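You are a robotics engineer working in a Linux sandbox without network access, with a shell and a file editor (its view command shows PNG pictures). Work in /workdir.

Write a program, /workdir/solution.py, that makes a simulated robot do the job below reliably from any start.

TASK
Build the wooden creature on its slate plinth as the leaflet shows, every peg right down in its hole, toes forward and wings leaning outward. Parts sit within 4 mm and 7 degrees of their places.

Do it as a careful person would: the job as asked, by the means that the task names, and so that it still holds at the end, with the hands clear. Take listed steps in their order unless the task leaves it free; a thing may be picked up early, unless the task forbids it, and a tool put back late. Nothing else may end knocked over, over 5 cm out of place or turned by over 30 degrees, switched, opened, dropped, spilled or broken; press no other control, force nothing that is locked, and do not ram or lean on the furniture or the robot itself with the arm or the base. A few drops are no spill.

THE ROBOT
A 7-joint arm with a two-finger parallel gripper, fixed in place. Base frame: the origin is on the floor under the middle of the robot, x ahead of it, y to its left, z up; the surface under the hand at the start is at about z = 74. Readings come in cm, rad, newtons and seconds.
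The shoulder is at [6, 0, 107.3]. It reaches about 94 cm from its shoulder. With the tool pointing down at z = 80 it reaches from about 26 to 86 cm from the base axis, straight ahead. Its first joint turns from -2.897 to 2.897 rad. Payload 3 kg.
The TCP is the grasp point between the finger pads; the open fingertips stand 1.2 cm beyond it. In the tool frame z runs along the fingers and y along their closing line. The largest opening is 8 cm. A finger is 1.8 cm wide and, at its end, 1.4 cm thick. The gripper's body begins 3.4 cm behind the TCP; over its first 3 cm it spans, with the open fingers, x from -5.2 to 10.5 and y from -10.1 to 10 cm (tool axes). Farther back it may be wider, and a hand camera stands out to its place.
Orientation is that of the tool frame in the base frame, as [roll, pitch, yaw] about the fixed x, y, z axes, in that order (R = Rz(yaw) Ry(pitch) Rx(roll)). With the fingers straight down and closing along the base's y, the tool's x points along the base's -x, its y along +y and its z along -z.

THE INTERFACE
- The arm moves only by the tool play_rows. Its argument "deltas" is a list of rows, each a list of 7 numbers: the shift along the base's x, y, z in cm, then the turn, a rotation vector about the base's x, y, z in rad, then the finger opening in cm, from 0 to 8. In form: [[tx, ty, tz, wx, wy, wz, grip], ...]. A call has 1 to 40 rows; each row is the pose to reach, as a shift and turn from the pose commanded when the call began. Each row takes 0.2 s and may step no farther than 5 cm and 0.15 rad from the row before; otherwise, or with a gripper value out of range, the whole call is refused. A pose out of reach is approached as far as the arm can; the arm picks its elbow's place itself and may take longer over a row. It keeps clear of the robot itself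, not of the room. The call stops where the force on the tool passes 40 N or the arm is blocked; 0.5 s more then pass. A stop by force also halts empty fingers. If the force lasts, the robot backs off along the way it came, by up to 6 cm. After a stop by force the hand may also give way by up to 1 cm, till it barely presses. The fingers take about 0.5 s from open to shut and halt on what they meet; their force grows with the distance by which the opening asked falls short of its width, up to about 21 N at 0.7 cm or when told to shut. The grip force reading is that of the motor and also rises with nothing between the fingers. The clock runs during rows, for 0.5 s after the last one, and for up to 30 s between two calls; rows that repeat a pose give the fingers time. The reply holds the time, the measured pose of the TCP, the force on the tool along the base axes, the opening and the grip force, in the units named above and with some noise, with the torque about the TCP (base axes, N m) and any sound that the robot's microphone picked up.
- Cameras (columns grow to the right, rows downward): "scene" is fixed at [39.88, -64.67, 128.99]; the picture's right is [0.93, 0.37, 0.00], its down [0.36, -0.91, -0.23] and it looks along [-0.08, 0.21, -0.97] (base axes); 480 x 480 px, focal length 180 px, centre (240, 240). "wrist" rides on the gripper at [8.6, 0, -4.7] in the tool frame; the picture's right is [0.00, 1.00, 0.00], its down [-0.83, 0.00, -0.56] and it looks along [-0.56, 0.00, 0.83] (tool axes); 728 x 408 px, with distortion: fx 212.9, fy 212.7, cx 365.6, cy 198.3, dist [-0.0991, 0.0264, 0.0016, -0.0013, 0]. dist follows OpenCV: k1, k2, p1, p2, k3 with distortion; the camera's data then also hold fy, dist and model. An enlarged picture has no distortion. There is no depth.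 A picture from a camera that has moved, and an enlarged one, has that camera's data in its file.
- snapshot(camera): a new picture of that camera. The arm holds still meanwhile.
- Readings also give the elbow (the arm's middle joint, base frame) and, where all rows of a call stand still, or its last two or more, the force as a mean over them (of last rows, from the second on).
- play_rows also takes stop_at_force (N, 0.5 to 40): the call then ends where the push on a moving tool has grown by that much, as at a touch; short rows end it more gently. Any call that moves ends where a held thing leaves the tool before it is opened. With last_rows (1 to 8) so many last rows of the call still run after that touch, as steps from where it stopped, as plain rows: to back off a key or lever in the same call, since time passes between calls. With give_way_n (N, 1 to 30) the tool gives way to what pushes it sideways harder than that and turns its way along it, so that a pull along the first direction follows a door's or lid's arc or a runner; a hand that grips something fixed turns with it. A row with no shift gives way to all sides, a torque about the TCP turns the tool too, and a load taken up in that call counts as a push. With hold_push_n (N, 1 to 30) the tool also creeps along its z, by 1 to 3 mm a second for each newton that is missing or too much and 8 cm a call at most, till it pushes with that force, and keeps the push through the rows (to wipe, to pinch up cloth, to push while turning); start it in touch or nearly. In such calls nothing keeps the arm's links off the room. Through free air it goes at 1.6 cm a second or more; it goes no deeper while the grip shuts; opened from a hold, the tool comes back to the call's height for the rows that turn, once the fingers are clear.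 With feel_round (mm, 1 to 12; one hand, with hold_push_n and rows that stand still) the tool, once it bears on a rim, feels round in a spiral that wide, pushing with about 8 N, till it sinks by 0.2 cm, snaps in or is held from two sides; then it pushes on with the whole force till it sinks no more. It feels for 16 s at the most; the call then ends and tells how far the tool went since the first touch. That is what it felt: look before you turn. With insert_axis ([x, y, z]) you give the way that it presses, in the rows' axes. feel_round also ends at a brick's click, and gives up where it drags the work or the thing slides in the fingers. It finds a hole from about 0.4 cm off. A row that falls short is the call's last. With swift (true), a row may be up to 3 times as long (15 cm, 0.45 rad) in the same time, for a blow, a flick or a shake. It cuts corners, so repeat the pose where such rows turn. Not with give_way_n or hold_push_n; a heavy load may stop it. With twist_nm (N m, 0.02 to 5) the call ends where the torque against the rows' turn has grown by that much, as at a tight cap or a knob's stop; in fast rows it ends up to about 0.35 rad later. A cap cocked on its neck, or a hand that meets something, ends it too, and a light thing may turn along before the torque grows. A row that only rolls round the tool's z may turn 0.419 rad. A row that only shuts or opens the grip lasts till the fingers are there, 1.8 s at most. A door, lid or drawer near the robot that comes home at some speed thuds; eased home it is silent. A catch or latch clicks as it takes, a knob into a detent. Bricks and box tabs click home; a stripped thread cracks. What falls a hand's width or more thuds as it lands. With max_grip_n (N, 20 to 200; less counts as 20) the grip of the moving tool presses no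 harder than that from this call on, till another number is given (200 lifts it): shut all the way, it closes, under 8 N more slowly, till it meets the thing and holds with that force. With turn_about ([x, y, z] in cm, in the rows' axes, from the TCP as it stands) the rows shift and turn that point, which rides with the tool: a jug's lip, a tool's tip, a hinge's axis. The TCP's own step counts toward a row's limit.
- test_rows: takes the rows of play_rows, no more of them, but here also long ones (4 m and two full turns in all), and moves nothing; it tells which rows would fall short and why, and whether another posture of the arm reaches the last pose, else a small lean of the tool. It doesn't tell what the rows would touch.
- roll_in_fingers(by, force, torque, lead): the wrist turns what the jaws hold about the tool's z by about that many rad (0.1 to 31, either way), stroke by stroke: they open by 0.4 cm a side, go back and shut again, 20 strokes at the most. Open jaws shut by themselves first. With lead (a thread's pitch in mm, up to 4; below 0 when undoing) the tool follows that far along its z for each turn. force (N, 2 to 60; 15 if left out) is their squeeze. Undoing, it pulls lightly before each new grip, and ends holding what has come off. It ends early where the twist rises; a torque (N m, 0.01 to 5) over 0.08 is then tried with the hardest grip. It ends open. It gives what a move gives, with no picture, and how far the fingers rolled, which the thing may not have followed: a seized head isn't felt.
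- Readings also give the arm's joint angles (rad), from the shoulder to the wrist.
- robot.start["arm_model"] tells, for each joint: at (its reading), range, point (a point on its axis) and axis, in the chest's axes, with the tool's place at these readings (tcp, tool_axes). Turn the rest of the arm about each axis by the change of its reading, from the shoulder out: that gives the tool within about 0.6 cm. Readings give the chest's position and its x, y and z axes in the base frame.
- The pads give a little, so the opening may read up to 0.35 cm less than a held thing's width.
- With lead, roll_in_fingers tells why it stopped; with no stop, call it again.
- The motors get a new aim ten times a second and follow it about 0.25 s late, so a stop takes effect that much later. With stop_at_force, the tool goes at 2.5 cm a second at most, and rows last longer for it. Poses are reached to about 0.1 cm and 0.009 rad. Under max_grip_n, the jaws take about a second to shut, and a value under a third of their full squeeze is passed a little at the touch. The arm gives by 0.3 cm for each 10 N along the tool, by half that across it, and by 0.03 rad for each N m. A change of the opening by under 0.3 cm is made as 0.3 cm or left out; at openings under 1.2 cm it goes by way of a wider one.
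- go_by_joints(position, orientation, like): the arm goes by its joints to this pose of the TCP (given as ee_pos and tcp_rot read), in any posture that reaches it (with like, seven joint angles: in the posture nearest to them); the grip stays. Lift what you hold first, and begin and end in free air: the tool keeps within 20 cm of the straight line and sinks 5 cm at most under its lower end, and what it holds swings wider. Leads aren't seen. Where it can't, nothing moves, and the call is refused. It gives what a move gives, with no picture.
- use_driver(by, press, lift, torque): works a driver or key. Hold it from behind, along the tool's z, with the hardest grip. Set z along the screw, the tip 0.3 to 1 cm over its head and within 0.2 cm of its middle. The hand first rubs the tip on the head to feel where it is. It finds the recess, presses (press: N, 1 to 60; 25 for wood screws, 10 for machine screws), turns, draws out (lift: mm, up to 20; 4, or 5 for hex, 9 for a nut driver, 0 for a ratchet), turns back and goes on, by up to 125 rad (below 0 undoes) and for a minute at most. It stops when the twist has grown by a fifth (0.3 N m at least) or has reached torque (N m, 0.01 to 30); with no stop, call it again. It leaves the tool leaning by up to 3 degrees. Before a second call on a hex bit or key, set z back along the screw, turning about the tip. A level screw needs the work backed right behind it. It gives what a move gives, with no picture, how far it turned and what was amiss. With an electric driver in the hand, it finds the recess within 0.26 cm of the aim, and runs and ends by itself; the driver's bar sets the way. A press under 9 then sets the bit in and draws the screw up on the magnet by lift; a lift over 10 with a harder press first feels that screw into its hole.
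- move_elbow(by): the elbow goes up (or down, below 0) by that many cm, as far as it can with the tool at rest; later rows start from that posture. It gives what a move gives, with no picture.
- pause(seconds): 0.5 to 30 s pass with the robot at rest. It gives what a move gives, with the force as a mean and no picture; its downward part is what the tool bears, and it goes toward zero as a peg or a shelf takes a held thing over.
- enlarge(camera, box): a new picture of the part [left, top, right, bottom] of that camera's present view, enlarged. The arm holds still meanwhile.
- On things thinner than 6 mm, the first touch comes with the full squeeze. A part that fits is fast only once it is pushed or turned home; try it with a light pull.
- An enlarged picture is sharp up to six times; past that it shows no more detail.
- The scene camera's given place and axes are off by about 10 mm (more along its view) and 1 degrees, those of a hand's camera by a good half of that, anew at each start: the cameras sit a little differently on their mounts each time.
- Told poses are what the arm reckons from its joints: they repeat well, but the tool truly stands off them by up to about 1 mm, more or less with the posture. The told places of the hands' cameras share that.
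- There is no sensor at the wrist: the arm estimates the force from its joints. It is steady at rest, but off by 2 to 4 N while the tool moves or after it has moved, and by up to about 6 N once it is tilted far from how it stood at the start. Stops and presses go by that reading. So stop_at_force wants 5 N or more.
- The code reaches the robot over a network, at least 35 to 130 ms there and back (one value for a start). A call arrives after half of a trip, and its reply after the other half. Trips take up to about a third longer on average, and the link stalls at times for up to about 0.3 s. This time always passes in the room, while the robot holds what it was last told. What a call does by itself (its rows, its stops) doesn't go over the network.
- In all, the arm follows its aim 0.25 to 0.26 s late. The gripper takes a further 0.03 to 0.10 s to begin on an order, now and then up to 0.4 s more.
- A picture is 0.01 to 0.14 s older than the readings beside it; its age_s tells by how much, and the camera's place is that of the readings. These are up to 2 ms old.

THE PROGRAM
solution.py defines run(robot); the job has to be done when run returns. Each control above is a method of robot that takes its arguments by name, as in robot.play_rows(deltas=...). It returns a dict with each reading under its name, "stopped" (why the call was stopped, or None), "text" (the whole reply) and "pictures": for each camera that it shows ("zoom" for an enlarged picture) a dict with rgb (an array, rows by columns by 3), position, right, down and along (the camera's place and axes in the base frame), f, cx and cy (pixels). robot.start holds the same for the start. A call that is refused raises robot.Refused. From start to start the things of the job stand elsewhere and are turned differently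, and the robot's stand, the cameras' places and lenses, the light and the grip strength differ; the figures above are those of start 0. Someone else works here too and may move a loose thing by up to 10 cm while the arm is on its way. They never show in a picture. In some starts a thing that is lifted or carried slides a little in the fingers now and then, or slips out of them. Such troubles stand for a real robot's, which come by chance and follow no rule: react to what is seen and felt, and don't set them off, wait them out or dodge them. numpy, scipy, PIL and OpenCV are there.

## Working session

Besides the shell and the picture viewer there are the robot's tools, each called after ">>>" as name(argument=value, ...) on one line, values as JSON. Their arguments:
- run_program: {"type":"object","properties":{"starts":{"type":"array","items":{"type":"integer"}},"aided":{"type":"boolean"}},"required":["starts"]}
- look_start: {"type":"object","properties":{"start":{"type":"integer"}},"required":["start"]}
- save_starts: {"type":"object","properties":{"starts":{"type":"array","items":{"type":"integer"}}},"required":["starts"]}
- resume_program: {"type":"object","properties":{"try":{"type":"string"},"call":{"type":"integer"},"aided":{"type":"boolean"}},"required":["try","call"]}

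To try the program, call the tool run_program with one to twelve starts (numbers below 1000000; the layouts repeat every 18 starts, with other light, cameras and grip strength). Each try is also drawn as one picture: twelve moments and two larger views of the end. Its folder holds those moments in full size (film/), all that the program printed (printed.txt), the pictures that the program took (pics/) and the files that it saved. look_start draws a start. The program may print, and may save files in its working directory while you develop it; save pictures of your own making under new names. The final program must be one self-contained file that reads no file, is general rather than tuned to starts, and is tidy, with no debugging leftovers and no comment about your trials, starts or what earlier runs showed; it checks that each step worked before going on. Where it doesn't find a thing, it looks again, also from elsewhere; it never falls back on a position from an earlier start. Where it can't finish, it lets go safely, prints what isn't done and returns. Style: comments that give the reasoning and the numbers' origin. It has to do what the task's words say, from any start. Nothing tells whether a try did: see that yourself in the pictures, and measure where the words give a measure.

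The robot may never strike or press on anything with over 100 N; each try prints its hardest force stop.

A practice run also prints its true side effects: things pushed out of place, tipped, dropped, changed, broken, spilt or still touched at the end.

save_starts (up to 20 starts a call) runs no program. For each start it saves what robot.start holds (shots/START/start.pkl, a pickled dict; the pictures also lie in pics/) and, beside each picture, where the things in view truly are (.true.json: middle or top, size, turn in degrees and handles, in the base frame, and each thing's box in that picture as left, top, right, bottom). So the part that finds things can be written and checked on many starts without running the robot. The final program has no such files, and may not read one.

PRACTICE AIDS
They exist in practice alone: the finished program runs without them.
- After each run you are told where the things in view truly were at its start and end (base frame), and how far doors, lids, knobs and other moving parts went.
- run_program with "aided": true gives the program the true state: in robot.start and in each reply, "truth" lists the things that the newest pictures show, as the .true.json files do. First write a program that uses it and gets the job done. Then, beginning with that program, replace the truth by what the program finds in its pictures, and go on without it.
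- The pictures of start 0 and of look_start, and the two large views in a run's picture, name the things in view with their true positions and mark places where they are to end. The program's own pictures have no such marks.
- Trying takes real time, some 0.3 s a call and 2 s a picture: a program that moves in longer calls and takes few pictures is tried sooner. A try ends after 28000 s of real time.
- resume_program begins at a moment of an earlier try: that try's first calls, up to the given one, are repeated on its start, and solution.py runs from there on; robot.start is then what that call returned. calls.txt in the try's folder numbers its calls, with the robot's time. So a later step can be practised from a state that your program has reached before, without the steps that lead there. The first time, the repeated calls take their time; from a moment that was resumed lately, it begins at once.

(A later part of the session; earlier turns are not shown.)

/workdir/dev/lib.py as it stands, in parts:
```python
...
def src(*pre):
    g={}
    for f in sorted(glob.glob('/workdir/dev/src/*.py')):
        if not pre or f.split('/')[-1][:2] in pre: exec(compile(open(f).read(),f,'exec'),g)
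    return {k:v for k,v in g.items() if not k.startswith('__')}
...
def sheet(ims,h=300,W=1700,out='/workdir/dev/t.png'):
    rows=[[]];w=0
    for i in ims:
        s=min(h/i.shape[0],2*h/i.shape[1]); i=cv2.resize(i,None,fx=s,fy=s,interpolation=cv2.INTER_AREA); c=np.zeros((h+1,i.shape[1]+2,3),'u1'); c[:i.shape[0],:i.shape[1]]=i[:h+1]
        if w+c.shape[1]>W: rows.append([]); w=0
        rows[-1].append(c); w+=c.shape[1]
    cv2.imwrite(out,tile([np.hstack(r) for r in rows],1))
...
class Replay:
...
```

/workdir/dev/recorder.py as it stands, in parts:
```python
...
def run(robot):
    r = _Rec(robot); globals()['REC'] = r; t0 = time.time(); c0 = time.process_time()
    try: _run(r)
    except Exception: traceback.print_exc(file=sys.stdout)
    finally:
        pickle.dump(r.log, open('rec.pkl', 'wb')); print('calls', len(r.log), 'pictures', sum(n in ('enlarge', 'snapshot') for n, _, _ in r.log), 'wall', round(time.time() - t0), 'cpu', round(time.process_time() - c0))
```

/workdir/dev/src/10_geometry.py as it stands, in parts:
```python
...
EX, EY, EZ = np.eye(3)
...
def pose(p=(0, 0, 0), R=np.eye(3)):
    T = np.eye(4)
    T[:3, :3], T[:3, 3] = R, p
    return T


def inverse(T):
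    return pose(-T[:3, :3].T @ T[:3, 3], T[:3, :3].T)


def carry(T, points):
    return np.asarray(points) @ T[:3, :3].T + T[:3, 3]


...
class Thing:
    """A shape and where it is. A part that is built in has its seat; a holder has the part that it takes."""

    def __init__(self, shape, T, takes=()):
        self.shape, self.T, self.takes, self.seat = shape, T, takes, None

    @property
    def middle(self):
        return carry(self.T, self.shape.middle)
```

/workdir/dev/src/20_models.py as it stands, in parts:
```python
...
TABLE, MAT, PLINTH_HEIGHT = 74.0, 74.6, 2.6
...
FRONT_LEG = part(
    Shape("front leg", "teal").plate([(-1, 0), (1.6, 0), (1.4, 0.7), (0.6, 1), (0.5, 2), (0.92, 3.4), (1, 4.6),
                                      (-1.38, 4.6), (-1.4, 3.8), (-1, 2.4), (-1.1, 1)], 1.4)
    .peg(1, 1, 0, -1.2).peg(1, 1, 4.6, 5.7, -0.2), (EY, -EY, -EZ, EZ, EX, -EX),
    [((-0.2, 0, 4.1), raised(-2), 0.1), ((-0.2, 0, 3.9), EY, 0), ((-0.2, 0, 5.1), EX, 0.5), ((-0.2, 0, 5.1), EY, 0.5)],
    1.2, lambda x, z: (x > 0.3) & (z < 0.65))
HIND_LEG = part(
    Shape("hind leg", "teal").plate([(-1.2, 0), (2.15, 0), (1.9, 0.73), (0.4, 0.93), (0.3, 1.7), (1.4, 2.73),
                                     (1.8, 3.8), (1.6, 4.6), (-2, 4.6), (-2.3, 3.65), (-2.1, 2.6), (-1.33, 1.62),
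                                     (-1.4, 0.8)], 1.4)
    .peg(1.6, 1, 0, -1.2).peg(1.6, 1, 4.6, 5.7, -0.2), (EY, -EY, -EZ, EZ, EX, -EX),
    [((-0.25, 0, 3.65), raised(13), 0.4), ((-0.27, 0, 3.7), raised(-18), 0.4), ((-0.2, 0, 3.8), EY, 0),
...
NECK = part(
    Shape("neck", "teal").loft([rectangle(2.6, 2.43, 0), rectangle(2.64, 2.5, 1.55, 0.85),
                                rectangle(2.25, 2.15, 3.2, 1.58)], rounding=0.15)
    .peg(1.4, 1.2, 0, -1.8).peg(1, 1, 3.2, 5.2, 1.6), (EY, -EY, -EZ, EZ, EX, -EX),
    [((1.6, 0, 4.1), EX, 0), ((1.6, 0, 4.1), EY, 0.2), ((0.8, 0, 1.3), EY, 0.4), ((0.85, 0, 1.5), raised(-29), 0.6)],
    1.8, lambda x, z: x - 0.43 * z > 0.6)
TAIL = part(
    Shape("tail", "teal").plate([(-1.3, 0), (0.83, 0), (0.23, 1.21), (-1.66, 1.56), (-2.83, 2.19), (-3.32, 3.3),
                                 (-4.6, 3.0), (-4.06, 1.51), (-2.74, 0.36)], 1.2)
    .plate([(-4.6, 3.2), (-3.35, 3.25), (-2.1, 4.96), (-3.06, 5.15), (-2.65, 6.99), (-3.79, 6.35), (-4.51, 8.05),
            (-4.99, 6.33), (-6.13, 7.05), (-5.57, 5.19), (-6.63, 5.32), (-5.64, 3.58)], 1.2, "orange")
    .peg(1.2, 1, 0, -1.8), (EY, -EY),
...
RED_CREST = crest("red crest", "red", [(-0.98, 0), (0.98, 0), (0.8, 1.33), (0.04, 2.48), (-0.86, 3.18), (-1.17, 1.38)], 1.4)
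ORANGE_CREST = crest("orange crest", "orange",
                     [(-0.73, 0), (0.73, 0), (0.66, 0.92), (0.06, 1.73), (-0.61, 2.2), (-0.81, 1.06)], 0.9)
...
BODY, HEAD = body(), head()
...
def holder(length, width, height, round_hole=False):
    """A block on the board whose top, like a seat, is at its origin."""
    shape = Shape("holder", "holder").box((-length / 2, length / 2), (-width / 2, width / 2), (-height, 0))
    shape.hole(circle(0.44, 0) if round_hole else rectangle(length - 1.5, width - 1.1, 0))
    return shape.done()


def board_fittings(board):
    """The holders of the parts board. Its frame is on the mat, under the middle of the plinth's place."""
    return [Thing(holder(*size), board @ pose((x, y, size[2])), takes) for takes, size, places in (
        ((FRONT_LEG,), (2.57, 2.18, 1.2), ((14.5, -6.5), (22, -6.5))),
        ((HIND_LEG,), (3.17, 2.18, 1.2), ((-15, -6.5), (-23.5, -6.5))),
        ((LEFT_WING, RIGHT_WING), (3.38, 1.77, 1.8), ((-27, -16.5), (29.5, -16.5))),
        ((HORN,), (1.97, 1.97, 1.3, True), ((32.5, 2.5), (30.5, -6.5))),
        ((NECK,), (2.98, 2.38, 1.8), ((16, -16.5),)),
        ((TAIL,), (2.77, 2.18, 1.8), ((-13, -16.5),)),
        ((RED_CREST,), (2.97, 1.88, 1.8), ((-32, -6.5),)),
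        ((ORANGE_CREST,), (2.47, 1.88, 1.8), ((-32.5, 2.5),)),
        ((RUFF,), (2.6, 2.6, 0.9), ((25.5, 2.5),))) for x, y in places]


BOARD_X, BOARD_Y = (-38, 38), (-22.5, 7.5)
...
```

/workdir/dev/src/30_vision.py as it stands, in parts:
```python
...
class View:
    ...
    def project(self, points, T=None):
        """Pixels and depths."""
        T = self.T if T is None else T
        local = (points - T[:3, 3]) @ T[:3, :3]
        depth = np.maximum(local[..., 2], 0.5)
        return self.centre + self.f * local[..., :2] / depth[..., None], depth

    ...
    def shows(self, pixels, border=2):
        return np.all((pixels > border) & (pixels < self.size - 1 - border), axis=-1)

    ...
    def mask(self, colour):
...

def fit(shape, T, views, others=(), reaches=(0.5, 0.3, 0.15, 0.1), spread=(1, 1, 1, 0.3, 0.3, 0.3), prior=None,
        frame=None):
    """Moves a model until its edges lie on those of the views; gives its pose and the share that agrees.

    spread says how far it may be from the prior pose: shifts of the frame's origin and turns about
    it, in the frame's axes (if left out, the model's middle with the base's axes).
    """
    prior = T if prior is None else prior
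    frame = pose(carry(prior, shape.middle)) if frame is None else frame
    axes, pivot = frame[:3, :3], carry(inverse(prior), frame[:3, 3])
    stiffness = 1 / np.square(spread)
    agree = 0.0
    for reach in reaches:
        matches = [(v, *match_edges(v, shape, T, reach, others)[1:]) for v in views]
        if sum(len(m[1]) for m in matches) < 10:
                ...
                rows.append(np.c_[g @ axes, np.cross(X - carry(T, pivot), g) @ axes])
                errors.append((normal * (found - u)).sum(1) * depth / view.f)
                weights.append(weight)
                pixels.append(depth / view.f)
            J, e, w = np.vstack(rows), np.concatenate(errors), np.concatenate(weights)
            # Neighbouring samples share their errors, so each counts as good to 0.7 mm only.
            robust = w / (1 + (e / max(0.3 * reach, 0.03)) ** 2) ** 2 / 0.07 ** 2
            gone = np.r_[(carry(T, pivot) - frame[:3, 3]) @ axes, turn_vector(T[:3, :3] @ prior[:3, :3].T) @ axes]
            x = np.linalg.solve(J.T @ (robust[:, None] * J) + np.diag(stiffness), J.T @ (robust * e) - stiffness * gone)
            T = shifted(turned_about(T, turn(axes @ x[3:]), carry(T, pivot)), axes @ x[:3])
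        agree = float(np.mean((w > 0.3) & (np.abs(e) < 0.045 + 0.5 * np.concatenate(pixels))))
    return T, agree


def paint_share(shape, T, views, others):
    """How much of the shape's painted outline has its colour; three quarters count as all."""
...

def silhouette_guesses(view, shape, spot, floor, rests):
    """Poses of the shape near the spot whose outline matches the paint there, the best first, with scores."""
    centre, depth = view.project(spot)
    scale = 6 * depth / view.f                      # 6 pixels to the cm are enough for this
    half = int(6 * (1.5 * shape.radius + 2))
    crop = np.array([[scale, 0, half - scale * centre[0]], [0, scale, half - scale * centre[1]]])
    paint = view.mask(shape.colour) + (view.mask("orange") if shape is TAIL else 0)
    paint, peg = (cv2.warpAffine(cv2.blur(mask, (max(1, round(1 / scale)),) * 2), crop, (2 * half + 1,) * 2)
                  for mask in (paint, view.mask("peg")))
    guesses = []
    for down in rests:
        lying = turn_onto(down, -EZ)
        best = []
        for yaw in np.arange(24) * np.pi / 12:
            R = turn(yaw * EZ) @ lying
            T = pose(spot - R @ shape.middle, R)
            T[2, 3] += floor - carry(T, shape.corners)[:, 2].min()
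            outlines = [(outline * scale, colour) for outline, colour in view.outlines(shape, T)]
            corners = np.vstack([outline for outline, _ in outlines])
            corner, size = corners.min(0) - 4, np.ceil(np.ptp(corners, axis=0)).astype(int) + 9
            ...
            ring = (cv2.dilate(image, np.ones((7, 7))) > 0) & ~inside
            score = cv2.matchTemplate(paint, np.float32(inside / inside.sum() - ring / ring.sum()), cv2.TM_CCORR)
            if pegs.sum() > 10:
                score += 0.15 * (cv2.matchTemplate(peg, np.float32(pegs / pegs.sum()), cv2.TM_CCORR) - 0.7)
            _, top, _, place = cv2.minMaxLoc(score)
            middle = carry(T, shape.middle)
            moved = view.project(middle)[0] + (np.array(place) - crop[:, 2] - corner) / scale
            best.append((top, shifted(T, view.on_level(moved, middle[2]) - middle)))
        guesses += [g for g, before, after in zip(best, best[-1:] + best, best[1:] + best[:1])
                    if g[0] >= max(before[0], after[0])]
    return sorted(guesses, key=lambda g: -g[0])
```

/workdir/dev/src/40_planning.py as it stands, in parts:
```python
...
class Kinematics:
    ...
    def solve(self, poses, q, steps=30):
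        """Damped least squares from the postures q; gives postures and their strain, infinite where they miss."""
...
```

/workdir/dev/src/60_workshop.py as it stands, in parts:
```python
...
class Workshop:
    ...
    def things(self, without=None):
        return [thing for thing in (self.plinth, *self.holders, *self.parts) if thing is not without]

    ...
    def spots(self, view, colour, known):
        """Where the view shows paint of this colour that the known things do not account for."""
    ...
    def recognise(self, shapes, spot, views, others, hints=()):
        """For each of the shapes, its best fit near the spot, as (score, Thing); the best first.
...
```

```bash
cd /workdir && cat dev/src/60_workshop.py dev/src/90_run.py dev/recorder.py dev/lib.py dev/sv.py dev/m1.py; head -40 dev/truths.txt
```

```text
# ---------------------------------------------------------------------------- what is where

class Workshop:
    """The robot's picture of the board and the parts, kept up to date by looking."""

    def __init__(self, robot):
        self.arm = Arm(robot)
        self.camera = Camera(self.arm)
        self.parts = []
        self.find_plinth()

    def set_board(self, board):
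        self.board, self.holders = board, board_fittings(board)
        self.plinth = Thing(PLINTH, shifted(board, PLINTH_HEIGHT * EZ))
        self.furniture = Heights(board, [Thing(BOARD, board), Thing(SURROUNDINGS, board), *self.holders])

    def things(self, without=None):
        return [thing for thing in (self.plinth, *self.holders, *self.parts) if thing is not without]

    def heights(self, without=None):
        return self.furniture.plus([thing for thing in (self.plinth, *self.parts) if thing is not without])

    def unexplored(self):
        """Until the parts are found, the tallest one (the tail in its holder) may be anywhere."""
        return self.furniture.plus([Thing(Shape("parts", "any").box((-50, 50), (-30, 40), (0, 10.5)).done(10.0), self.board)])

    def board_views(self):
        """Wide pictures, first the one at hand, then from high up all around."""
        yield View(self.arm.robot.start["pictures"]["scene"])
        for azimuth in (0, -0.7, 0.7, -1.4, 1.4):
            self.arm.move(shifted(self.arm.T, (115 - self.arm.T[2, 3]) * EZ), 4)
            self.arm.move(pose(Kinematics.SHOULDER + 48 * level(azimuth) + 8 * EZ, turn(azimuth * EZ) @ DOWN), 4)
            yield View(self.arm.robot.snapshot(camera="wrist")["pictures"]["wrist"])

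    def find_plinth(self):
        """Finds the board, then calibrates the wrist camera on the plinth's edges and holes."""
        for wide in self.board_views():
            board, score = find_board(wide)
            if score < 0.7:
                continue
            self.set_board(board)
            target, heights = self.plinth.T[:3, 3], self.unexplored()
            view = self.camera.look(target, slanting(radial(target), 0.2), 26, 13, heights)
            plinth, score = find_plinth(view, self.plinth.T, 6) if view else (None, 0)
            if score > 0.12:
                break
        else:
            raise Trouble("the plinth is not to be seen")
        mat = view.project(carry(plinth, np.stack(np.broadcast_arrays(
            np.arange(-18, 18.0)[:, None], np.arange(-14, -6.0), -PLINTH_HEIGHT), -1)))[0]
        self.camera.grey = np.median(view.sample(mat, view.raw)[view.shows(mat)], 0)
        view.balance(self.camera.grey)
        self.set_board(shifted(plinth, -PLINTH_HEIGHT * EZ))
        views, target = [], plinth[:3, 3]
        # Sideways steps show how the camera is turned, turns of the hand where it sits: (yaw, pitch, azimuth, tilt).
        for yaw, pitch, azimuth, tilt in ((0, 0, 1.2, 0.6), (0, 0, -1.2, 0.6), (0, -0.3, 0, 0.85), (1.5, 0, 1.5, 0.3),
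                                          (1.5, 0.5, 0, 0.3), (-1.5, 0.4, -1.5, 0), (-1.5, -0.25, -1.5, 0.7), (0, 0, 0, 0.4)):
            if view:
                near, score = find_plinth(view, plinth, 2)
                near, agree = fit(PLINTH, near, [view], spread=(1, 1, 1, 0.02, 0.02, 0.1))
                if agree > 0.4:
                    views.append((view, inverse(view.T) @ near))
                    self.camera.mount, plinth = calibrate([(v, v.T @ T, ()) for v, T in views], plinth, self.camera.mount, 0.1)
            R = turn((radial(target) + yaw) * EZ) @ turn(pitch * EY) @ DOWN
            view = self.camera.look(target, slanting(radial(target) + azimuth, tilt), 17, 9, heights, [R])
        if len(views) < 4:
            raise Trouble("the camera could not be calibrated")
        self.set_board(shifted(plinth, -PLINTH_HEIGHT * EZ))

    def survey_views(self):
        """Overlapping pictures of the board and of the table around it."""
        heights, views = self.unexplored(), []
        for x, y in ((-30, 8), (-30, -15), (0, -15), (30, -15), (30, 8), (15, 24), (-15, 24)):
            target = carry(self.board, (x, y, 0))
            far = np.linalg.norm(target[:2]) > 65
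            turns = [turn((heading(self.board) - np.pi / 2) * EZ) @ turn(pitch * EY) @ DOWN for pitch in (0.25, 0)]
            views.append(self.camera.look(target, slanting(radial(target), 0.35 if far else 0.1), 28, 15, heights, turns))
        return [view for view in views if view]

    def spots(self, view, colour, known):
        """Where the view shows paint of this colour that the known things do not account for."""
        cm = view.f / (view.T[2, 3] - MAT)
        mask = view.mask(colour) * ~view.covered([*known, *view.blockers], int(0.4 * cm))
        mask = cv2.GaussianBlur(mask, (0, 0), 0.45 * cm)
        rows, columns = np.nonzero((mask > 0.4) & (mask >= cv2.dilate(mask, np.ones((int(2.5 * cm) | 1,) * 2))))
        places = view.on_level(np.c_[columns, rows], MAT + 1)
        # The leaflet, the shirt and the books carry pictures of the creature.
        free = (self.furniture.top(places) < MAT + 2.2) & (np.linalg.norm(places - view.T[:3, 3], axis=1) < 48)
        return thinned(places[free], 1.5)

    def recognise(self, shapes, spot, views, others, hints=()):
        """For each of the shapes, its best fit near the spot, as (score, Thing); the best first.

        hints are things that may well be there.
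        """
        def merit(view):
            pixel, depth = view.project(spot)
            return view.shows(pixel, 2 * view.f / depth) * view.f / depth * unit(view.T[:3, 3] - spot)[2] ** 2

        views = sorted((view for view in views if view.shows(view.project(spot)[0])), key=merit, reverse=True)[:3]
        floor = TABLE if self.furniture.top(spot) < MAT - 0.3 else MAT
        if np.all(np.abs(carry(inverse(self.plinth.T), spot)[:2]) < (8.5, 4.8)):
            floor = self.plinth.T[2, 3]
        guesses = sorted(((score, Thing(shape, T)) for shape in shapes for view in views[:1]
                          for score, T in silhouette_guesses(view, shape, spot, floor, shape.rests)[:4]), key=lambda g: -g[0])
        guesses = [thing for score, thing in guesses[:7] if score > guesses[0][0] - 0.25]
        guesses += [Thing(shape, holder.T) for holder in self.holders for shape in shapes
                    if shape in holder.takes and np.linalg.norm(carry(holder.T, shape.middle)[:2] - spot[:2]) < 6]
        best = {}
        for guess in [*hints, *guesses] if views else ():
            T, agree = fit(guess.shape, guess.T, views, others, (0.7, 0.4, 0.25, 0.15), (1, 1, 0.7, 0.25, 0.25, 0.3))
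            score = agree * paint_share(guess.shape, T, views, others)
            if score > best.get(guess.shape, (0,))[0]:
                best[guess.shape] = score, Thing(guess.shape, T)
        return sorted(best.values(), key=lambda b: -b[0])

    def lacking(self, parts):
        lacking = list(KIT)
        for thing in parts:
            lacking.remove(thing.shape)
        return lacking

    def take_stock(self, views):
        """Adds the parts that are not yet known and show in the views."""
        for colour in ("teal", "purple", "red", "orange", "yellow", "cream"):
            shapes = [shape for shape in dict.fromkeys(self.lacking(self.parts)) if shape.colour == colour]
            found, sure, tried = [], [], []
            for view in views if shapes else ():
                for spot in self.spots(view, colour, self.parts):
                    pixel = np.round(view.project(spot)[0]).astype(int)
                    if view.covered(sure, 3)[pixel[1], pixel[0]] or any(np.linalg.norm(spot - t) < 1.5 for t in tried):
                        continue
                    tried.append(spot)
                    fits = self.recognise(shapes, spot, views, self.things() + sure)
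                    found += fits
                    sure += [thing for score, thing in fits[:1] if score > 0.65]
            for score, thing in sorted(found, key=lambda f: -f[0]):
                if (score > 0.35 and thing.shape in self.lacking(self.parts)
                        and not any(overlap(thing, other) for other in self.parts)):
                    thing.score = score
                    self.parts.append(thing)
            self.dev_found = getattr(self, "dev_found", []) + found


def run(robot):
    shop = Workshop(robot)
    shop.views = shop.survey_views()
    return shop


# DEV ONLY
import pickle, time, traceback
_run = run
class _Rec:
    def __init__(s, r): s._r, s.start, s.Refused, s.log = r, r.start, r.Refused, [('start', {}, _Rec.pack(r.start))]
    @staticmethod
    def pack(rep):
        rep = dict(rep); rep['pictures'] = {k: dict(p, rgb=cv2.imencode('.png', p['rgb'], [16, 1])[1]) for k, p in (rep.get('pictures') or {}).items()}; return rep
    def __getattr__(s, n):
        def f(**kw):
            try: rep = getattr(s._r, n)(**kw)
            except s.Refused as e: s.log.append((n, kw, str(e))); raise
            s.log.append((n, kw, s.pack(rep))); return rep
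        return f
def run(robot):
    r = _Rec(robot); globals()['REC'] = r; t0 = time.time(); c0 = time.process_time()
    try: _run(r)
    except Exception: traceback.print_exc(file=sys.stdout)
    finally:
        pickle.dump(r.log, open('rec.pkl', 'wb')); print('calls', len(r.log), 'pictures', sum(n in ('enlarge', 'snapshot') for n, _, _ in r.log), 'wall', round(time.time() - t0), 'cpu', round(time.process_time() - c0))
import sys,glob,pickle
sys.path.insert(0,'/workdir/dev')
def src(*pre):
    g={}
    for f in sorted(glob.glob('/workdir/dev/src/*.py')):
        if not pre or f.split('/')[-1][:2] in pre: exec(compile(open(f).read(),f,'exec'),g)
    return {k:v for k,v in g.items() if not k.startswith('__')}
import numpy as np, cv2
np.set_printoptions(suppress=True,linewidth=200,precision=3)
from rect import tile
def pics(run):
    L=pickle.load(open(f'/workdir/runs/{run}/log.pkl','rb')); P=[]
    for r in L:
        p=list(r['pictures'].values())[0]; p['tag']=r.get('tag'); p['q']=r.get('q'); P.append(p)
    return P
def overlay(G,view,items,reach=.1,sc=1.5,crop=True,pad=25):
    im=np.clip(cv2.resize(view.rgb,None,fx=sc,fy=sc)*1.3,0,255).astype('u1')[...,::-1].copy(); U=[]
    for shape,T in items:
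        k,at,found,n,w=G['match_edges'](view,shape,T,reach); u=view.project(G['carry'](T,at))[0]; U.append(u)
        for a,b,ww in zip(u,found,w):
            ok=ww>.3 and np.linalg.norm(a-b)*view.project(T[:3,3])[1]/view.f<.06
            cv2.circle(im,tuple(((a+.5)*sc*16-8).astype(int)),20,(0,255,0) if ok else (0,0,255),-1,cv2.LINE_AA,4)
    U=np.vstack(U)
    if crop and len(U):
        a=np.maximum((U.min(0)*sc-pad).astype(int),0); b=(U.max(0)*sc+pad).astype(int); im=im[a[1]:b[1],a[0]:b[0]]
    return im
def sheet(ims,h=300,W=1700,out='/workdir/dev/t.png'):
    rows=[[]];w=0
    for i in ims:
        s=min(h/i.shape[0],2*h/i.shape[1]); i=cv2.resize(i,None,fx=s,fy=s,interpolation=cv2.INTER_AREA); c=np.zeros((h+1,i.shape[1]+2,3),'u1'); c[:i.shape[0],:i.shape[1]]=i[:h+1]
        if w+c.shape[1]>W: rows.append([]); w=0
        rows[-1].append(c); w+=c.shape[1]
    cv2.imwrite(out,tile([np.hstack(r) for r in rows],1))
class Refused(Exception): pass
class Done(BaseException): pass
def unpack(rep):
    rep=dict(rep); rep['pictures']={k:dict(p,rgb=cv2.imdecode(p['rgb'],1)) for k,p in rep['pictures'].items()}; return rep
def rundir(n): a,b=str(n).split(':'); return glob.glob(f'/workdir/runs/{int(a):03d}_start{b}')[0]
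class Replay:
    Refused=Refused
    def __init__(s,n,stop=None):
        s.log=pickle.load(open(rundir(n)+'/rec.pkl','rb')); s.start=unpack(s.log[0][2]); s.k=0; s.stop=stop
    def __getattr__(s,n):
        def f(**kw):
            s.k+=1
            if s.k>=len(s.log) or (s.stop and s.k>s.stop): raise Done()
            m,kw0,rep=s.log[s.k]
            if m!=n: print('DIVERGED at',s.k,n,m); raise Done()
            if isinstance(rep,str): raise Refused(rep)
            return unpack(rep)
        return f
class Mock:
    """perfect kinematics, pictures are the start's"""
    Refused=Refused
    def __init__(s,n,G):
        s.start=pickle.load(open(f'/workdir/shots/{n}/start.pkl','rb')); s.G=G; s.k=G['Kinematics'](s.start); s.r=dict(s.start); s.calls=0
        s.T=G['pose'](s.r['ee_pos'],G['Rotation'].from_euler('xyz',s.r['tcp_rot']).as_matrix()); s.q=np.array([s.r['joint angles']])
    def rep(s):
        s.calls+=1; return dict(s.r,ee_pos=s.T[:3,3].tolist(),tcp_rot=s.G['Rotation'].from_matrix(s.T[:3,:3]).as_euler('xyz').tolist(),**{'joint angles':s.q[0].tolist()})
    def go(s,deltas):
        G=s.G; q=s.q; ok=True
        for d in deltas:
            T=G['pose'](s.T[:3,3]+d[:3],G['turn'](d[3:6])@s.T[:3,:3]); q,st=s.k.solve(T[None],q,10); ok&=bool(np.isfinite(st[0]))
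        return T,q,ok
    def play_rows(s,deltas,**kw):
        assert 0<len(deltas)<=40
        P=[np.eye(4)]+[s.G['pose'](d[:3],s.G['turn'](d[3:6])) for d in deltas]
        for a,b in zip(P,P[1:]): d,w=s.G['apart'](a,b); assert d<=5 and w<=.15,(d,w)
        s.T,s.q,ok=s.go(deltas); s.r['opening']=deltas[-1][6]; return s.rep()
    def test_rows(s,deltas): s.calls+=1; return dict(text='ok' if s.go(deltas)[2] else 'would fall short')
    def go_by_joints(s,position,orientation,like):
        G=s.G; s.T=G['pose'](position,G['Rotation'].from_euler('xyz',orientation).as_matrix()); s.q=np.array([like]); print('by joints'); return s.rep()
    def enlarge(s,camera,box): s.calls+=1; return dict(pictures=dict(zoom=s.start['pictures']['wrist']))

def truth(n):
    L=pickle.load(open('/workdir/dev/layouts.pkl','rb'))[int(str(n).split(':')[-1])%18]; return list(L.values())
def draw(G,view,things,sc=1,col=(255,255,255),im=None):
    if im is None: im=np.clip(cv2.resize(view.rgb,None,fx=sc,fy=sc)*1.3,0,255).astype('u1')[...,::-1].copy()
    for t in things:
        k,at,_=G['visible_edges'](view,t.shape,t.T); u=view.project(G['carry'](t.T,at))[0]
        for a in u: cv2.circle(im,tuple(((a+.5)*sc*16-8).astype(int)),9,col,-1,cv2.LINE_AA,4)
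    return im
def report(G,shop,n):
    T=truth(n)
    for p in shop.parts:
        d,t=min(((np.linalg.norm(p.middle-t['centre']),t) for t in T),key=lambda x:x[0]); tilt=np.degrees(np.arccos(p.T[2,2]))
        bad=d>.35 or p.shape.name not in t['name'] or abs(tilt-t['tilt'])>5
        if bad or getattr(p,'score',1)<.6: print('  ',p.shape.name,p.middle.round(1),'score',round(getattr(p,'score',0),2),'|',t['name'],round(d,2),'tilt',round(tilt),t['tilt'],'BAD' if bad else '')
    print(n,'lacking',[s.name for s in shop.lacking(shop.parts)])
from lib import *
import time
G=src(); globals().update(G)
for n in sys.argv[1:]:
    shop=run(Replay(n)); t=time.time(); shop.take_stock(shop.views); print('time',round(time.time()-t,1)); report(G,shop,n)
    print('  ',[(p.shape.name,round(p.score,2)) for p in shop.parts])
    print('   best false',sorted([(round(s,2),t.shape.name) for s,t in shop.dev_found if not any(t.shape is p.shape and np.linalg.norm(t.middle-p.middle)<.5 for p in shop.parts)])[::-1][:6])
cv2.imwrite('t.png',tile([draw(G,v,shop.parts)[::-1,::-1] for v in shop.views[:6]],2))
from lib import *
import time
G=src(); globals().update(G)
r=Mock(3,G); w=Workshop.__new__(Workshop); w.arm=Arm(r); w.camera=Camera(w.arm); w.parts=[]
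t=time.time(); w.set_board(pose((58.5,7,74.6),turn(EZ*np.pi/2))); print(time.time()-t); H=w.unexplored(); print(time.time()-t)
target=w.plinth.T[:3,3]
for yaw, pitch, azimuth, tilt in ((0, 0, 1.2, 0.6), (0, 0, -1.2, 0.6), (0, -0.3, 0, 0.85), (1.5, 0, 1.5, 0.3),(1.5, 0.5, 0, 0.3), (-1.5, 0.4, -1.5, 0), (-1.5, -0.25, -1.5, 0.7), (0, 0, 0, 0.4)):
    R = turn((radial(target) + yaw) * EZ) @ turn(pitch * EY) @ DOWN; s=slanting(radial(target) + azimuth, tilt); v=s@R@w.camera.told[:3,:3]
    ok=w.camera.look(target,s,17,9,H,[R]); print(v[:2]/v[2],ok is not None,w.arm.T[:3,3],w.arm.q,r.calls,round(time.time()-t,1))
print(len(w.survey_views()),r.calls,time.time()-t)
===== 0 16 [42.8, -40.0, 75.9] -135.0
big hind leg     [44.8, -51.7, 78.0] [4.5, 1.4, 6.9] -11.0 0 [74.6, 81.5] rel    6.9    9.7 yaw   124 
big hind leg     [53.5, -51.5, 78.0] [4.5, 1.4, 6.9] -81.0 0 [74.6, 81.5] rel    0.6   15.7 yaw    54 
cream horn       [41.0, -25.5, 74.7] [1.4, 1.4, 4.9] -20.0 90 [73.7, 75.7] rel   -9.0  -11.5 yaw   115 
cream horn       [64.1, -33.2, 75.3] [1.4, 1.4, 4.9] -168.0 90 [74.6, 76.0] rel  -19.9   10.3 yaw   -33 
creature body    [26.5, -52.7, 77.1] [14.1, 5.6, 5.0] -135.0 0 [74.6, 79.6] rel   20.5   -2.5 yaw     0 
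creature head    [35.6, -12.4, 75.7] [6.8, 3.8, 3.4] -110.0 0 [74.0, 77.4] rel  -14.4  -24.6 yaw    25 
creature neck    [73.5, -20.5, 75.8] [4.0, 2.5, 7.0] 63.0 90 [74.6, 77.1] rel  -35.5    7.9 yaw  -162 
left wing        [28.5, -69.9, 74.9] [6.8, 2.8, 9.7] 63.0 77 [72.4, 77.3] rel   31.3   11.0 yaw  -162 
orange crest     [18.0, -61.2, 76.6] [1.6, 0.7, 4.0] -135.0 0 [74.6, 78.6] rel   32.5   -2.5 yaw     0 
plumed tail      [43.2, -62.8, 79.7] [7.4, 1.2, 10.1] -135.0 1 [74.6, 84.8] rel   15.8   16.4 yaw     0 
red crest        [24.7, -67.2, 77.1] [2.2, 0.7, 5.0] -135.0 0 [74.6, 79.6] rel   32.0    6.4 yaw     0 
right wing       [82.0, -24.4, 75.1] [6.8, 2.8, 9.7] 143.0 112 [71.9, 78.2] rel  -38.7   16.7 yaw   -82 
slate plinth     [42.8, -40.0, 75.9] [17.0, 9.6, 2.6] -135.0 0 [74.6, 77.2] rel   -0.0    0.0 yaw     0 
slim front leg   [61.7, -46.9, 75.3] [3.0, 1.4, 6.9] 62.0 90 [74.6, 76.0] rel   -8.5   18.2 yaw  -163 
slim front leg   [72.5, -28.6, 75.3] [3.0, 1.4, 6.9] -36.0 90 [74.6, 76.0] rel  -29.1   12.9 yaw    99 
yellow ruff      [59.0, -20.2, 75.9] [4.9, 4.9, 0.8] -135.0 0 [75.5, 76.3] rel  -25.5   -2.5 yaw     0 
===== 1 14 None None
big hind leg     [65.8, 18.2, 78.0] [4.5, 1.4, 6.9] 94.0 0 [74.6, 81.5]  
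big hind leg     [79.8, -5.1, 78.0] [4.5, 1.4, 6.9] -34.0 0 [74.6, 81.5]  
cream horn       [45.2, 26.7, 74.7] [1.4, 1.4, 4.9] 67.0 90 [74.0, 75.4]  
creature body    [56.0, -8.6, 77.1] [14.1, 5.6, 5.0] -90.0 0 [74.6, 79.6]  
creature head    [55.5, 50.8, 76.1] [6.8, 3.8, 3.4] -138.0 14 [73.6, 78.7]  
creature neck    [68.6, 37.1, 75.8] [4.0, 2.5, 7.0] 179.0 90 [74.6, 77.1]  
left wing        [70.1, -16.0, 74.9] [6.8, 2.8, 9.7] 0.0 77 [72.4, 77.3]  
orange crest     [56.0, -20.6, 76.6] [1.6, 0.7, 4.0] -90.0 0 [74.6, 78.6]  
plumed tail      [75.0, -3.8, 79.7] [7.4, 1.2, 10.1] -90.0 1 [74.6, 84.8]  
red crest        [65.0, -20.1, 77.1] [2.2, 0.7, 5.0] -90.0 0 [74.6, 79.6]  
right wing       [71.7, 50.9, 75.0] [6.8, 2.8, 9.7] -135.0 111 [71.7, 78.2]  
slim front leg   [70.0, 7.7, 75.3] [3.0, 1.4, 6.9] 116.0 90 [74.6, 76.0]  
slim front leg   [82.7, 42.1, 75.0] [3.0, 1.4, 6.9] -170.0 88 [74.0, 76.1]  
yellow ruff      [56.0, 37.5, 75.9] [4.9, 4.9, 0.8] -90.0 0 [75.5, 76.3]  
===== 2 13 None None
big hind leg     [68.2, 1.3, 78.0] [4.5, 1.4, 6.9] -100.0 0 [74.6, 81.5]  
big hind leg     [71.9, -3.9, 78.0] [4.5, 1.4, 6.9] 75.0 0 [74.6, 81.5]  
cream horn       [50.4, 38.2, 75.1] [1.4, 1.4, 4.9] 103.0 73 [73.5, 76.6]  
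creature body    [56.0, -8.5, 77.1] [14.1, 5.6, 5.0] -90.0 0 [74.6, 79.6]  
creature head    [60.5, 26.8, 76.3] [6.8, 3.8, 3.4] -78.0 0 [74.6, 78.0]  
creature neck    [73.8, 46.4, 75.8] [4.0, 2.5, 7.0] -49.0 90 [74.6, 77.1]  
left wing        [79.9, -12.1, 74.6] [6.8, 2.8, 9.7] -168.0 74 [72.0, 77.3]  
```

View /workdir/start0/pics/000_scene.png

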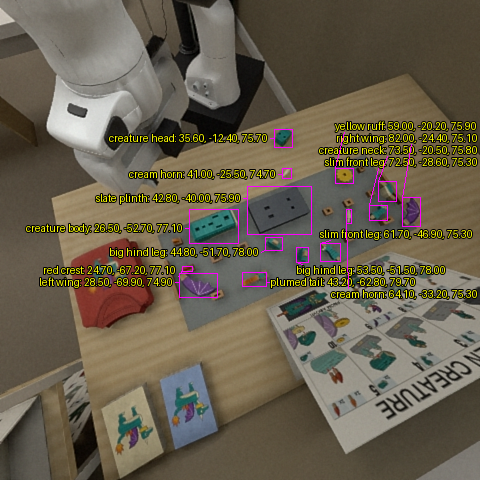

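```bash
cd /workdir/dev && python - <<'E'
import re
p='src/30_vision.py'; s=open(p).read()
s=s.replace('''prior=None,
        frame=None):''','''prior=None,
        frame=None, floor=None):''')
s=s.replace('''    it, in the frame's axes (if left out, the model's middle with the base's axes).
    """''','''    it, in the frame's axes (if left out, the model's middle with the base's axes). floor gives the
    height under points, for a thing that lies loose.
    """''')
s=s.replace('''            x = np.linalg.solve(J.T @ (robust[:, None] * J) + np.diag(stiffness), J.T @ (robust * e) - stiffness * gone)
''','''            normal_matrix, pull = J.T @ (robust[:, None] * J) + np.diag(stiffness), J.T @ (robust * e) - stiffness * gone
            if floor:
                X = carry(T, shape.corners)
                gaps = X[:, 2] - floor(X)
                low = gaps < gaps.min() + 0.05
                row = np.r_[axes[2], np.cross(X[low].mean(0) - carry(T, pivot), EZ) @ axes]
                weight = 300 / (1 + (max(gaps.min(), 0) / 0.3) ** 2) ** 2      # it may lie on something else
                normal_matrix, pull = normal_matrix + weight * np.outer(row, row), pull - weight * gaps.min() * row
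            x = np.linalg.solve(normal_matrix, pull)
''')
s=s.replace('''def silhouette_guesses(view, shape, spot, floor, rests):
    """Poses of the shape near the spot whose outline matches the paint there, the best first, with scores."""''','''def silhouette_guesses(view, shape, spot, floor):
    """For each way the shape may lie near the spot, the poses whose outline matches the paint best, with scores."""''')
s=s.replace("    for down in rests:\n        lying","    for down in shape.rests:\n        lying")
s=s.replace('''        guesses += [g for g, before, after in zip(best, best[-1:] + best, best[1:] + best[:1])
                    if g[0] >= max(before[0], after[0])]
    return sorted(guesses, key=lambda g: -g[0])''','''        peaks = [g for g, before, after in zip(best, best[-1:] + best, best[1:] + best[:1])
                 if g[0] >= max(before[0], after[0])]
        guesses += sorted(peaks, key=lambda g: -g[0])[:3]
    return guesses''')
open(p,'w').write(s)
p='src/60_workshop.py'; s=open(p).read()
a=s.index("        floor = TABLE if self.furniture"); b=s.index("    def lacking")
s=s[:a]+'''        if not views:
            return []
        guesses = sorted(((score * usual(shape, T), Thing(shape, T)) for shape in shapes
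                          for score, T in silhouette_guesses(views[0], shape, spot, self.floor(spot))), key=lambda g: -g[0])
        guesses = [thing for score, thing in guesses[:12] if score > guesses[0][0] - 0.25]
        guesses += [Thing(shape, holder.T, holder) for holder in self.holders for shape in shapes
                    if shape in holder.takes and np.linalg.norm(carry(holder.T, shape.middle)[:2] - spot[:2]) < 6]
        best = {}
        for guess in [*hints, *guesses]:
            score, thing = self.refit(guess, views, others, (0.7, 0.4, 0.25, 0.15))
            if score > best.get(guess.shape, (0,))[0]:
                best[guess.shape] = score, thing
        return sorted(best.values(), key=lambda b: -b[0])

    def refit(self, guess, views, others, reaches):
        """Fits a loose part; gives the score and the part anew."""
        if guess.into:
            T, agree = fit(guess.shape, guess.T, views, others, reaches, (0.2, 0.2, 0.07, 0.02, 0.02, 0.04), frame=guess.T)
        else:
            T, agree = fit(guess.shape, guess.T, views, others, reaches, (1, 1, 0.7, 0.2, 0.2, 0.3), floor=self.floor)
        sunk = 0 if guess.into else (self.floor(carry(T, guess.shape.corners)) - carry(T, guess.shape.corners)[:, 2]).max()
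        score = agree * paint_share(guess.shape, T, views, others) * usual(guess.shape, T) / (1 + (sunk / 1.0) ** 2)
        return score, Thing(guess.shape, T, guess.into)

'''+s[b:]
s=s.replace('''    def unexplored(self):''','''    def floor(self, points):
        """The height of table, mat or plinth under these places."""
        x, y, _ = carry(inverse(self.board), points).T
        on_mat = (x > BOARD_X[0]) & (x < BOARD_X[1]) & (y > BOARD_Y[0]) & (y < BOARD_Y[1])
        on_plinth = np.all(np.abs(carry(inverse(self.plinth.T), points)[..., :2]) < (8.5, 4.8), axis=-1)
        return np.where(on_plinth, MAT + PLINTH_HEIGHT, np.where(on_mat, MAT, TABLE))

    def unexplored(self):''')
s=s.replace('''class Workshop:''','''def usual(shape, T):
    """Where two poses look alike, these parts are more likely to be upright."""
    return 0.85 if shape in (BODY, HEAD, TAIL, RED_CREST, ORANGE_CREST) and T[2, 2] < 0.8 else 1.0


class Workshop:''')
open(p,'w').write(s)
p='src/10_geometry.py'; s=open(p).read()
s=s.replace('''    """A shape and where it is. A part that is built in has its seat; a holder has the part that it takes."""

    def __init__(self, shape, T, takes=()):
        self.shape, self.T, self.takes, self.seat = shape, T, takes, None
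''','''    """A shape and where it is. into is the thing that its peg stands in; takes are a holder's parts."""

    def __init__(self, shape, T, into=None, takes=()):
        self.shape, self.T, self.into, self.takes, self.seat = shape, T, into, takes, None
''')
open(p,'w').write(s)
p='src/20_models.py'; s=open(p).read()
s=s.replace("board @ pose((x, y, size[2])), takes) for","board @ pose((x, y, size[2])), None, takes) for")
open(p,'w').write(s)
E
python sv.py 12:3 12:0 12:1 12:10
```

```text
time 9.8
   horn [ 80.3 -60.3  74.8] score 0.73 | red crest 38.41 tilt 86 0 BAD
12:3 lacking []
   [('head', np.float64(0.94)), ('hind leg', np.float64(0.85)), ('tail', 0.85), ('body', np.float64(0.84)), ('front leg', np.float64(0.83)), ('front leg', np.float64(0.83)), ('neck', np.float64(0.74)), ('hind leg', np.float64(0.7)), ('right wing', np.float64(0.88)), ('left wing', np.float64(0.86)), ('red crest', np.float32(0.89)), ('orange crest', 0.96), ('ruff', 0.95), ('horn', np.float64(0.74)), ('horn', np.float64(0.73))]
   best false [(np.float64(0.83), 'right wing'), (np.float64(0.72), 'horn'), (np.float64(0.69), 'left wing'), (np.float64(0.57), 'horn'), (np.float64(0.54), 'front leg'), (np.float64(0.51), 'horn')]
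time 9.0
12:0 lacking ['neck']
   [('head', np.float64(1.0)), ('body', np.float64(0.94)), ('front leg', np.float64(0.91)), ('front leg', np.float64(0.87)), ('hind leg', np.float64(0.84)), ('tail', np.float32(0.84)), ('hind leg', np.float64(0.78)), ('right wing', np.float64(0.97)), ('left wing', np.float64(0.75)), ('red crest', np.float32(0.82)), ('orange crest', np.float32(0.97)), ('ruff', 0.97), ('horn', np.float64(0.9)), ('horn', np.float64(0.72))]
   best false [(np.float64(0.78), 'left wing'), (np.float64(0.69), 'right wing'), (np.float64(0.62), 'horn'), (np.float64(0.62), 'horn'), (np.float64(0.44), 'horn'), (np.float64(0.44), 'front leg')]
time 8.6
12:1 lacking []
   [('neck', np.float64(0.92)), ('body', np.float64(0.9)), ('head', np.float64(0.9)), ('front leg', np.float64(0.84)), ('tail', np.float32(0.8)), ('front leg', np.float64(0.76)), ('hind leg', np.float64(0.76)), ('hind leg', np.float64(0.74)), ('left wing', np.float64(0.95)), ('right wing', np.float64(0.8)), ('red crest', np.float32(0.77)), ('orange crest', np.float32(0.92)), ('ruff', np.float32(0.87)), ('horn', np.float64(0.91)), ('horn', np.float64(0.77))]
   best false [(np.float64(0.78), 'right wing'), (np.float64(0.7), 'left wing'), (np.float64(0.48), 'front leg'), (np.float64(0.46), 'front leg'), (np.float64(0.43), 'hind leg'), (np.float64(0.37), 'horn')]Traceback (most recent call last):
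  File "/workdir/dev/sv.py", line 5, in <module>
    shop=run(Replay(n)); t=time.time(); shop.take_stock(shop.views); print('time',round(time.time()-t,1)); report(G,shop,n)
  File "/workdir/dev/src/90_run.py", line 2, in run
    shop = Workshop(robot)
  File "/workdir/dev/src/60_workshop.py", line 15, in __init__
    self.find_plinth()
    ~~~~~~~~~~~~~~~~^^
  File "/workdir/dev/src/60_workshop.py", line 55, in find_plinth
    view = self.camera.look(target, slanting(radial(target), 0.2), 26, 13, heights)
  File "/workdir/dev/src/50_arm.py", line 191, in look
    self.arm.travel(stands[k], heights)
    ~~~~~~~~~~~~~~~^^^^^^^^^^^^^^^^^^^^
  File "/workdir/dev/src/50_arm.py", line 127, in travel
    if self.go_by_rows(goal, heights, then):
       ~~~~~~~~~~~~~~~^^^^^^^^^^^^^^^^^^^^^
  File "/workdir/dev/src/50_arm.py", line 119, in go_by_rows
    if self.in_reach(poses):
       ~~~~~~~~~~~~~^^^^^^^
  File "/workdir/dev/src/50_arm.py", line 105, in in_reach
    return not poses or "fall short" not in self.robot.test_rows(deltas=self.rows(poses))["text"]
                                            ~~~~~~~~~~~~~~~~~~~~^^^^^^^^^^^^^^^^^^^^^^^^^
  File "/workdir/dev/lib.py", line 49, in f
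    if isinstance(rep,str): raise Refused(rep)
                            ^^^^^^^^^^^^^^^^^^
lib.Refused: 8.01 is not a number from 0 to 8
```

```bash
cd /workdir/dev && cat > sv2.py <<'E'
from lib import *
G=src(); globals().update(G)
shop=run(Replay('12:0')); P=np.array([73.5,-20.5,75.8]); ims=[]
for v in shop.views:
    u=v.project(P)[0]
    if v.shows(u):
        x,y=u.astype(int); sl=np.s_[max(y-50,0):y+50,max(x-50,0):x+50]
        ims+=[np.clip(v.rgb[sl]*1.3,0,255).astype('u1')[...,::-1], cv2.cvtColor((v.mask('teal')[sl]*255).astype('u1'),cv2.COLOR_GRAY2BGR)]
        print(shop.spots(v,'teal',[]).round(1))
print([(round(s,2),t.shape.name,t.middle.round(1)) for s,t in shop.recognise([NECK,FRONT_LEG,HIND_LEG],P,shop.views,shop.things())])
shop=run(Replay('12:3')); P=np.array([80.3,-60.3,74.8]); print(carry(inverse(shop.board),P))
for v in shop.views:
    u=v.project(P)[0]
    if v.shows(u):
        x,y=u.astype(int); sl=np.s_[max(y-50,0):y+50,max(x-50,0):x+50]
        ims+=[np.clip(v.rgb[sl]*1.3,0,255).astype('u1')[...,::-1], cv2.cvtColor((v.mask('cream')[sl]*255).astype('u1'),cv2.COLOR_GRAY2BGR)]
sheet(ims,250,1500)
E
python sv2.py; grep -A16 "===== 3 " truths.txt; grep horn truths.txt | awk '{print $3,$4,$5}' | tr '\n' ' '
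```

```text
[[ 62.8 -46.9  75.6]
 [ 72.1 -29.6  75.6]
 [ 73.5 -19.3  75.6]]
[[ 62.5 -46.6  75.6]
 [ 72.1 -29.4  75.6]
 [ 74.2 -20.3  75.6]]
[(np.float64(0.5), 'neck', array([ 73.6, -20. ,  76.1])), (np.float64(0.47), 'front leg', array([ 73.9, -20.2,  76.1]))]
[-67.159 -22.009   0.22 ]
===== 3 16 [58.5, 7.0, 75.9] -90.0
big hind leg     [74.8, 9.9, 78.0] [4.5, 1.4, 6.9] -25.0 0 [74.6, 81.5] rel   -2.9   16.3 yaw    65 
big hind leg     [80.1, -15.8, 78.0] [4.5, 1.4, 6.9] -43.0 0 [74.6, 81.5] rel   22.8   21.6 yaw    47 
cream horn       [60.8, 27.7, 75.3] [1.4, 1.4, 4.9] -61.0 90 [74.6, 76.0] rel  -20.7    2.3 yaw    29 
cream horn       [74.0, 47.3, 74.7] [1.4, 1.4, 4.9] -58.0 90 [73.7, 75.7] rel  -40.3   15.5 yaw    32 
creature body    [56.0, -13.6, 77.1] [14.1, 5.6, 5.0] -90.0 0 [74.6, 79.6] rel   20.6   -2.5 yaw     0 
creature head    [44.1, 33.5, 75.7] [6.8, 3.8, 3.4] -77.0 0 [74.0, 77.4] rel  -26.5  -14.4 yaw    13 
creature neck    [70.7, 23.5, 75.8] [4.0, 2.5, 7.0] -2.0 90 [74.6, 77.1] rel  -16.5   12.2 yaw    88 
left wing        [76.0, -2.6, 74.9] [6.8, 2.8, 9.7] -138.0 77 [72.4, 77.3] rel    9.6   17.5 yaw   -48 
orange crest     [56.0, -25.6, 76.6] [1.6, 0.7, 4.0] -90.0 0 [74.6, 78.6] rel   32.6   -2.5 yaw     0 
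plumed tail      [75.0, -8.8, 79.7] [7.4, 1.2, 10.1] -90.0 1 [74.6, 84.8] rel   15.8   16.5 yaw     0 
red crest        [65.0, -25.1, 77.1] [2.2, 0.7, 5.0] -90.0 0 [74.6, 79.6] rel   32.1    6.5 yaw     0 
right wing       [64.1, 34.8, 75.7] [6.8, 2.8, 9.7] 0.0 96 [73.7, 77.6] rel  -27.8    5.6 yaw    90 
slate plinth     [58.5, 7.0, 75.9] [17.0, 9.6, 2.6] -90.0 0 [74.6, 77.2] rel    0.0    0.0 yaw     0 
slim front leg   [67.7, -4.1, 75.3] [3.0, 1.4, 6.9] 49.0 90 [74.6, 76.0] rel   11.1    9.2 yaw   139 
slim front leg   [70.9, 30.9, 75.3] [3.0, 1.4, 6.9] 29.0 90 [74.6, 76.0] rel  -23.9   12.4 yaw   119 
yellow ruff      [56.0, 32.5, 75.9] [4.9, 4.9, 0.8] -90.0 0 [75.5, 76.3] rel  -25.5   -2.5 yaw     0 
[41.0, -25.5, 74.7] [64.1, -33.2, 75.3] [45.2, 26.7, 74.7] [50.4, 38.2, 75.1] [60.8, 27.7, 75.3] [74.0, 47.3, 74.7] [51.7, 24.8, 75.3] [71.6, 15.9, 75.3] [51.1, 22.9, 75.3] [63.9, 19.4, 75.3] [55.8, 41.5, 74.7] [69.1, 35.3, 75.3] [45.7, 29.9, 74.7] [64.0, 31.3, 74.7] [42.8, 58.1, 74.7] [79.6, 44.0, 75.3] [56.7, 16.2, 75.3] [65.4, 37.0, 75.3] [59.6, 25.0, 75.3] [66.1, 10.7, 75.3] [59.1, 28.0, 75.3] [70.9, 26.9, 75.3] [34.6, 13.2, 74.7] [56.1, 39.7, 75.3] [51.9, 45.8, 75.0] [79.7, 36.0, 75.3] [55.3, 16.1, 75.3] [64.5, -16.4, 75.3] [49.3, 21.3, 74.7] 
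```

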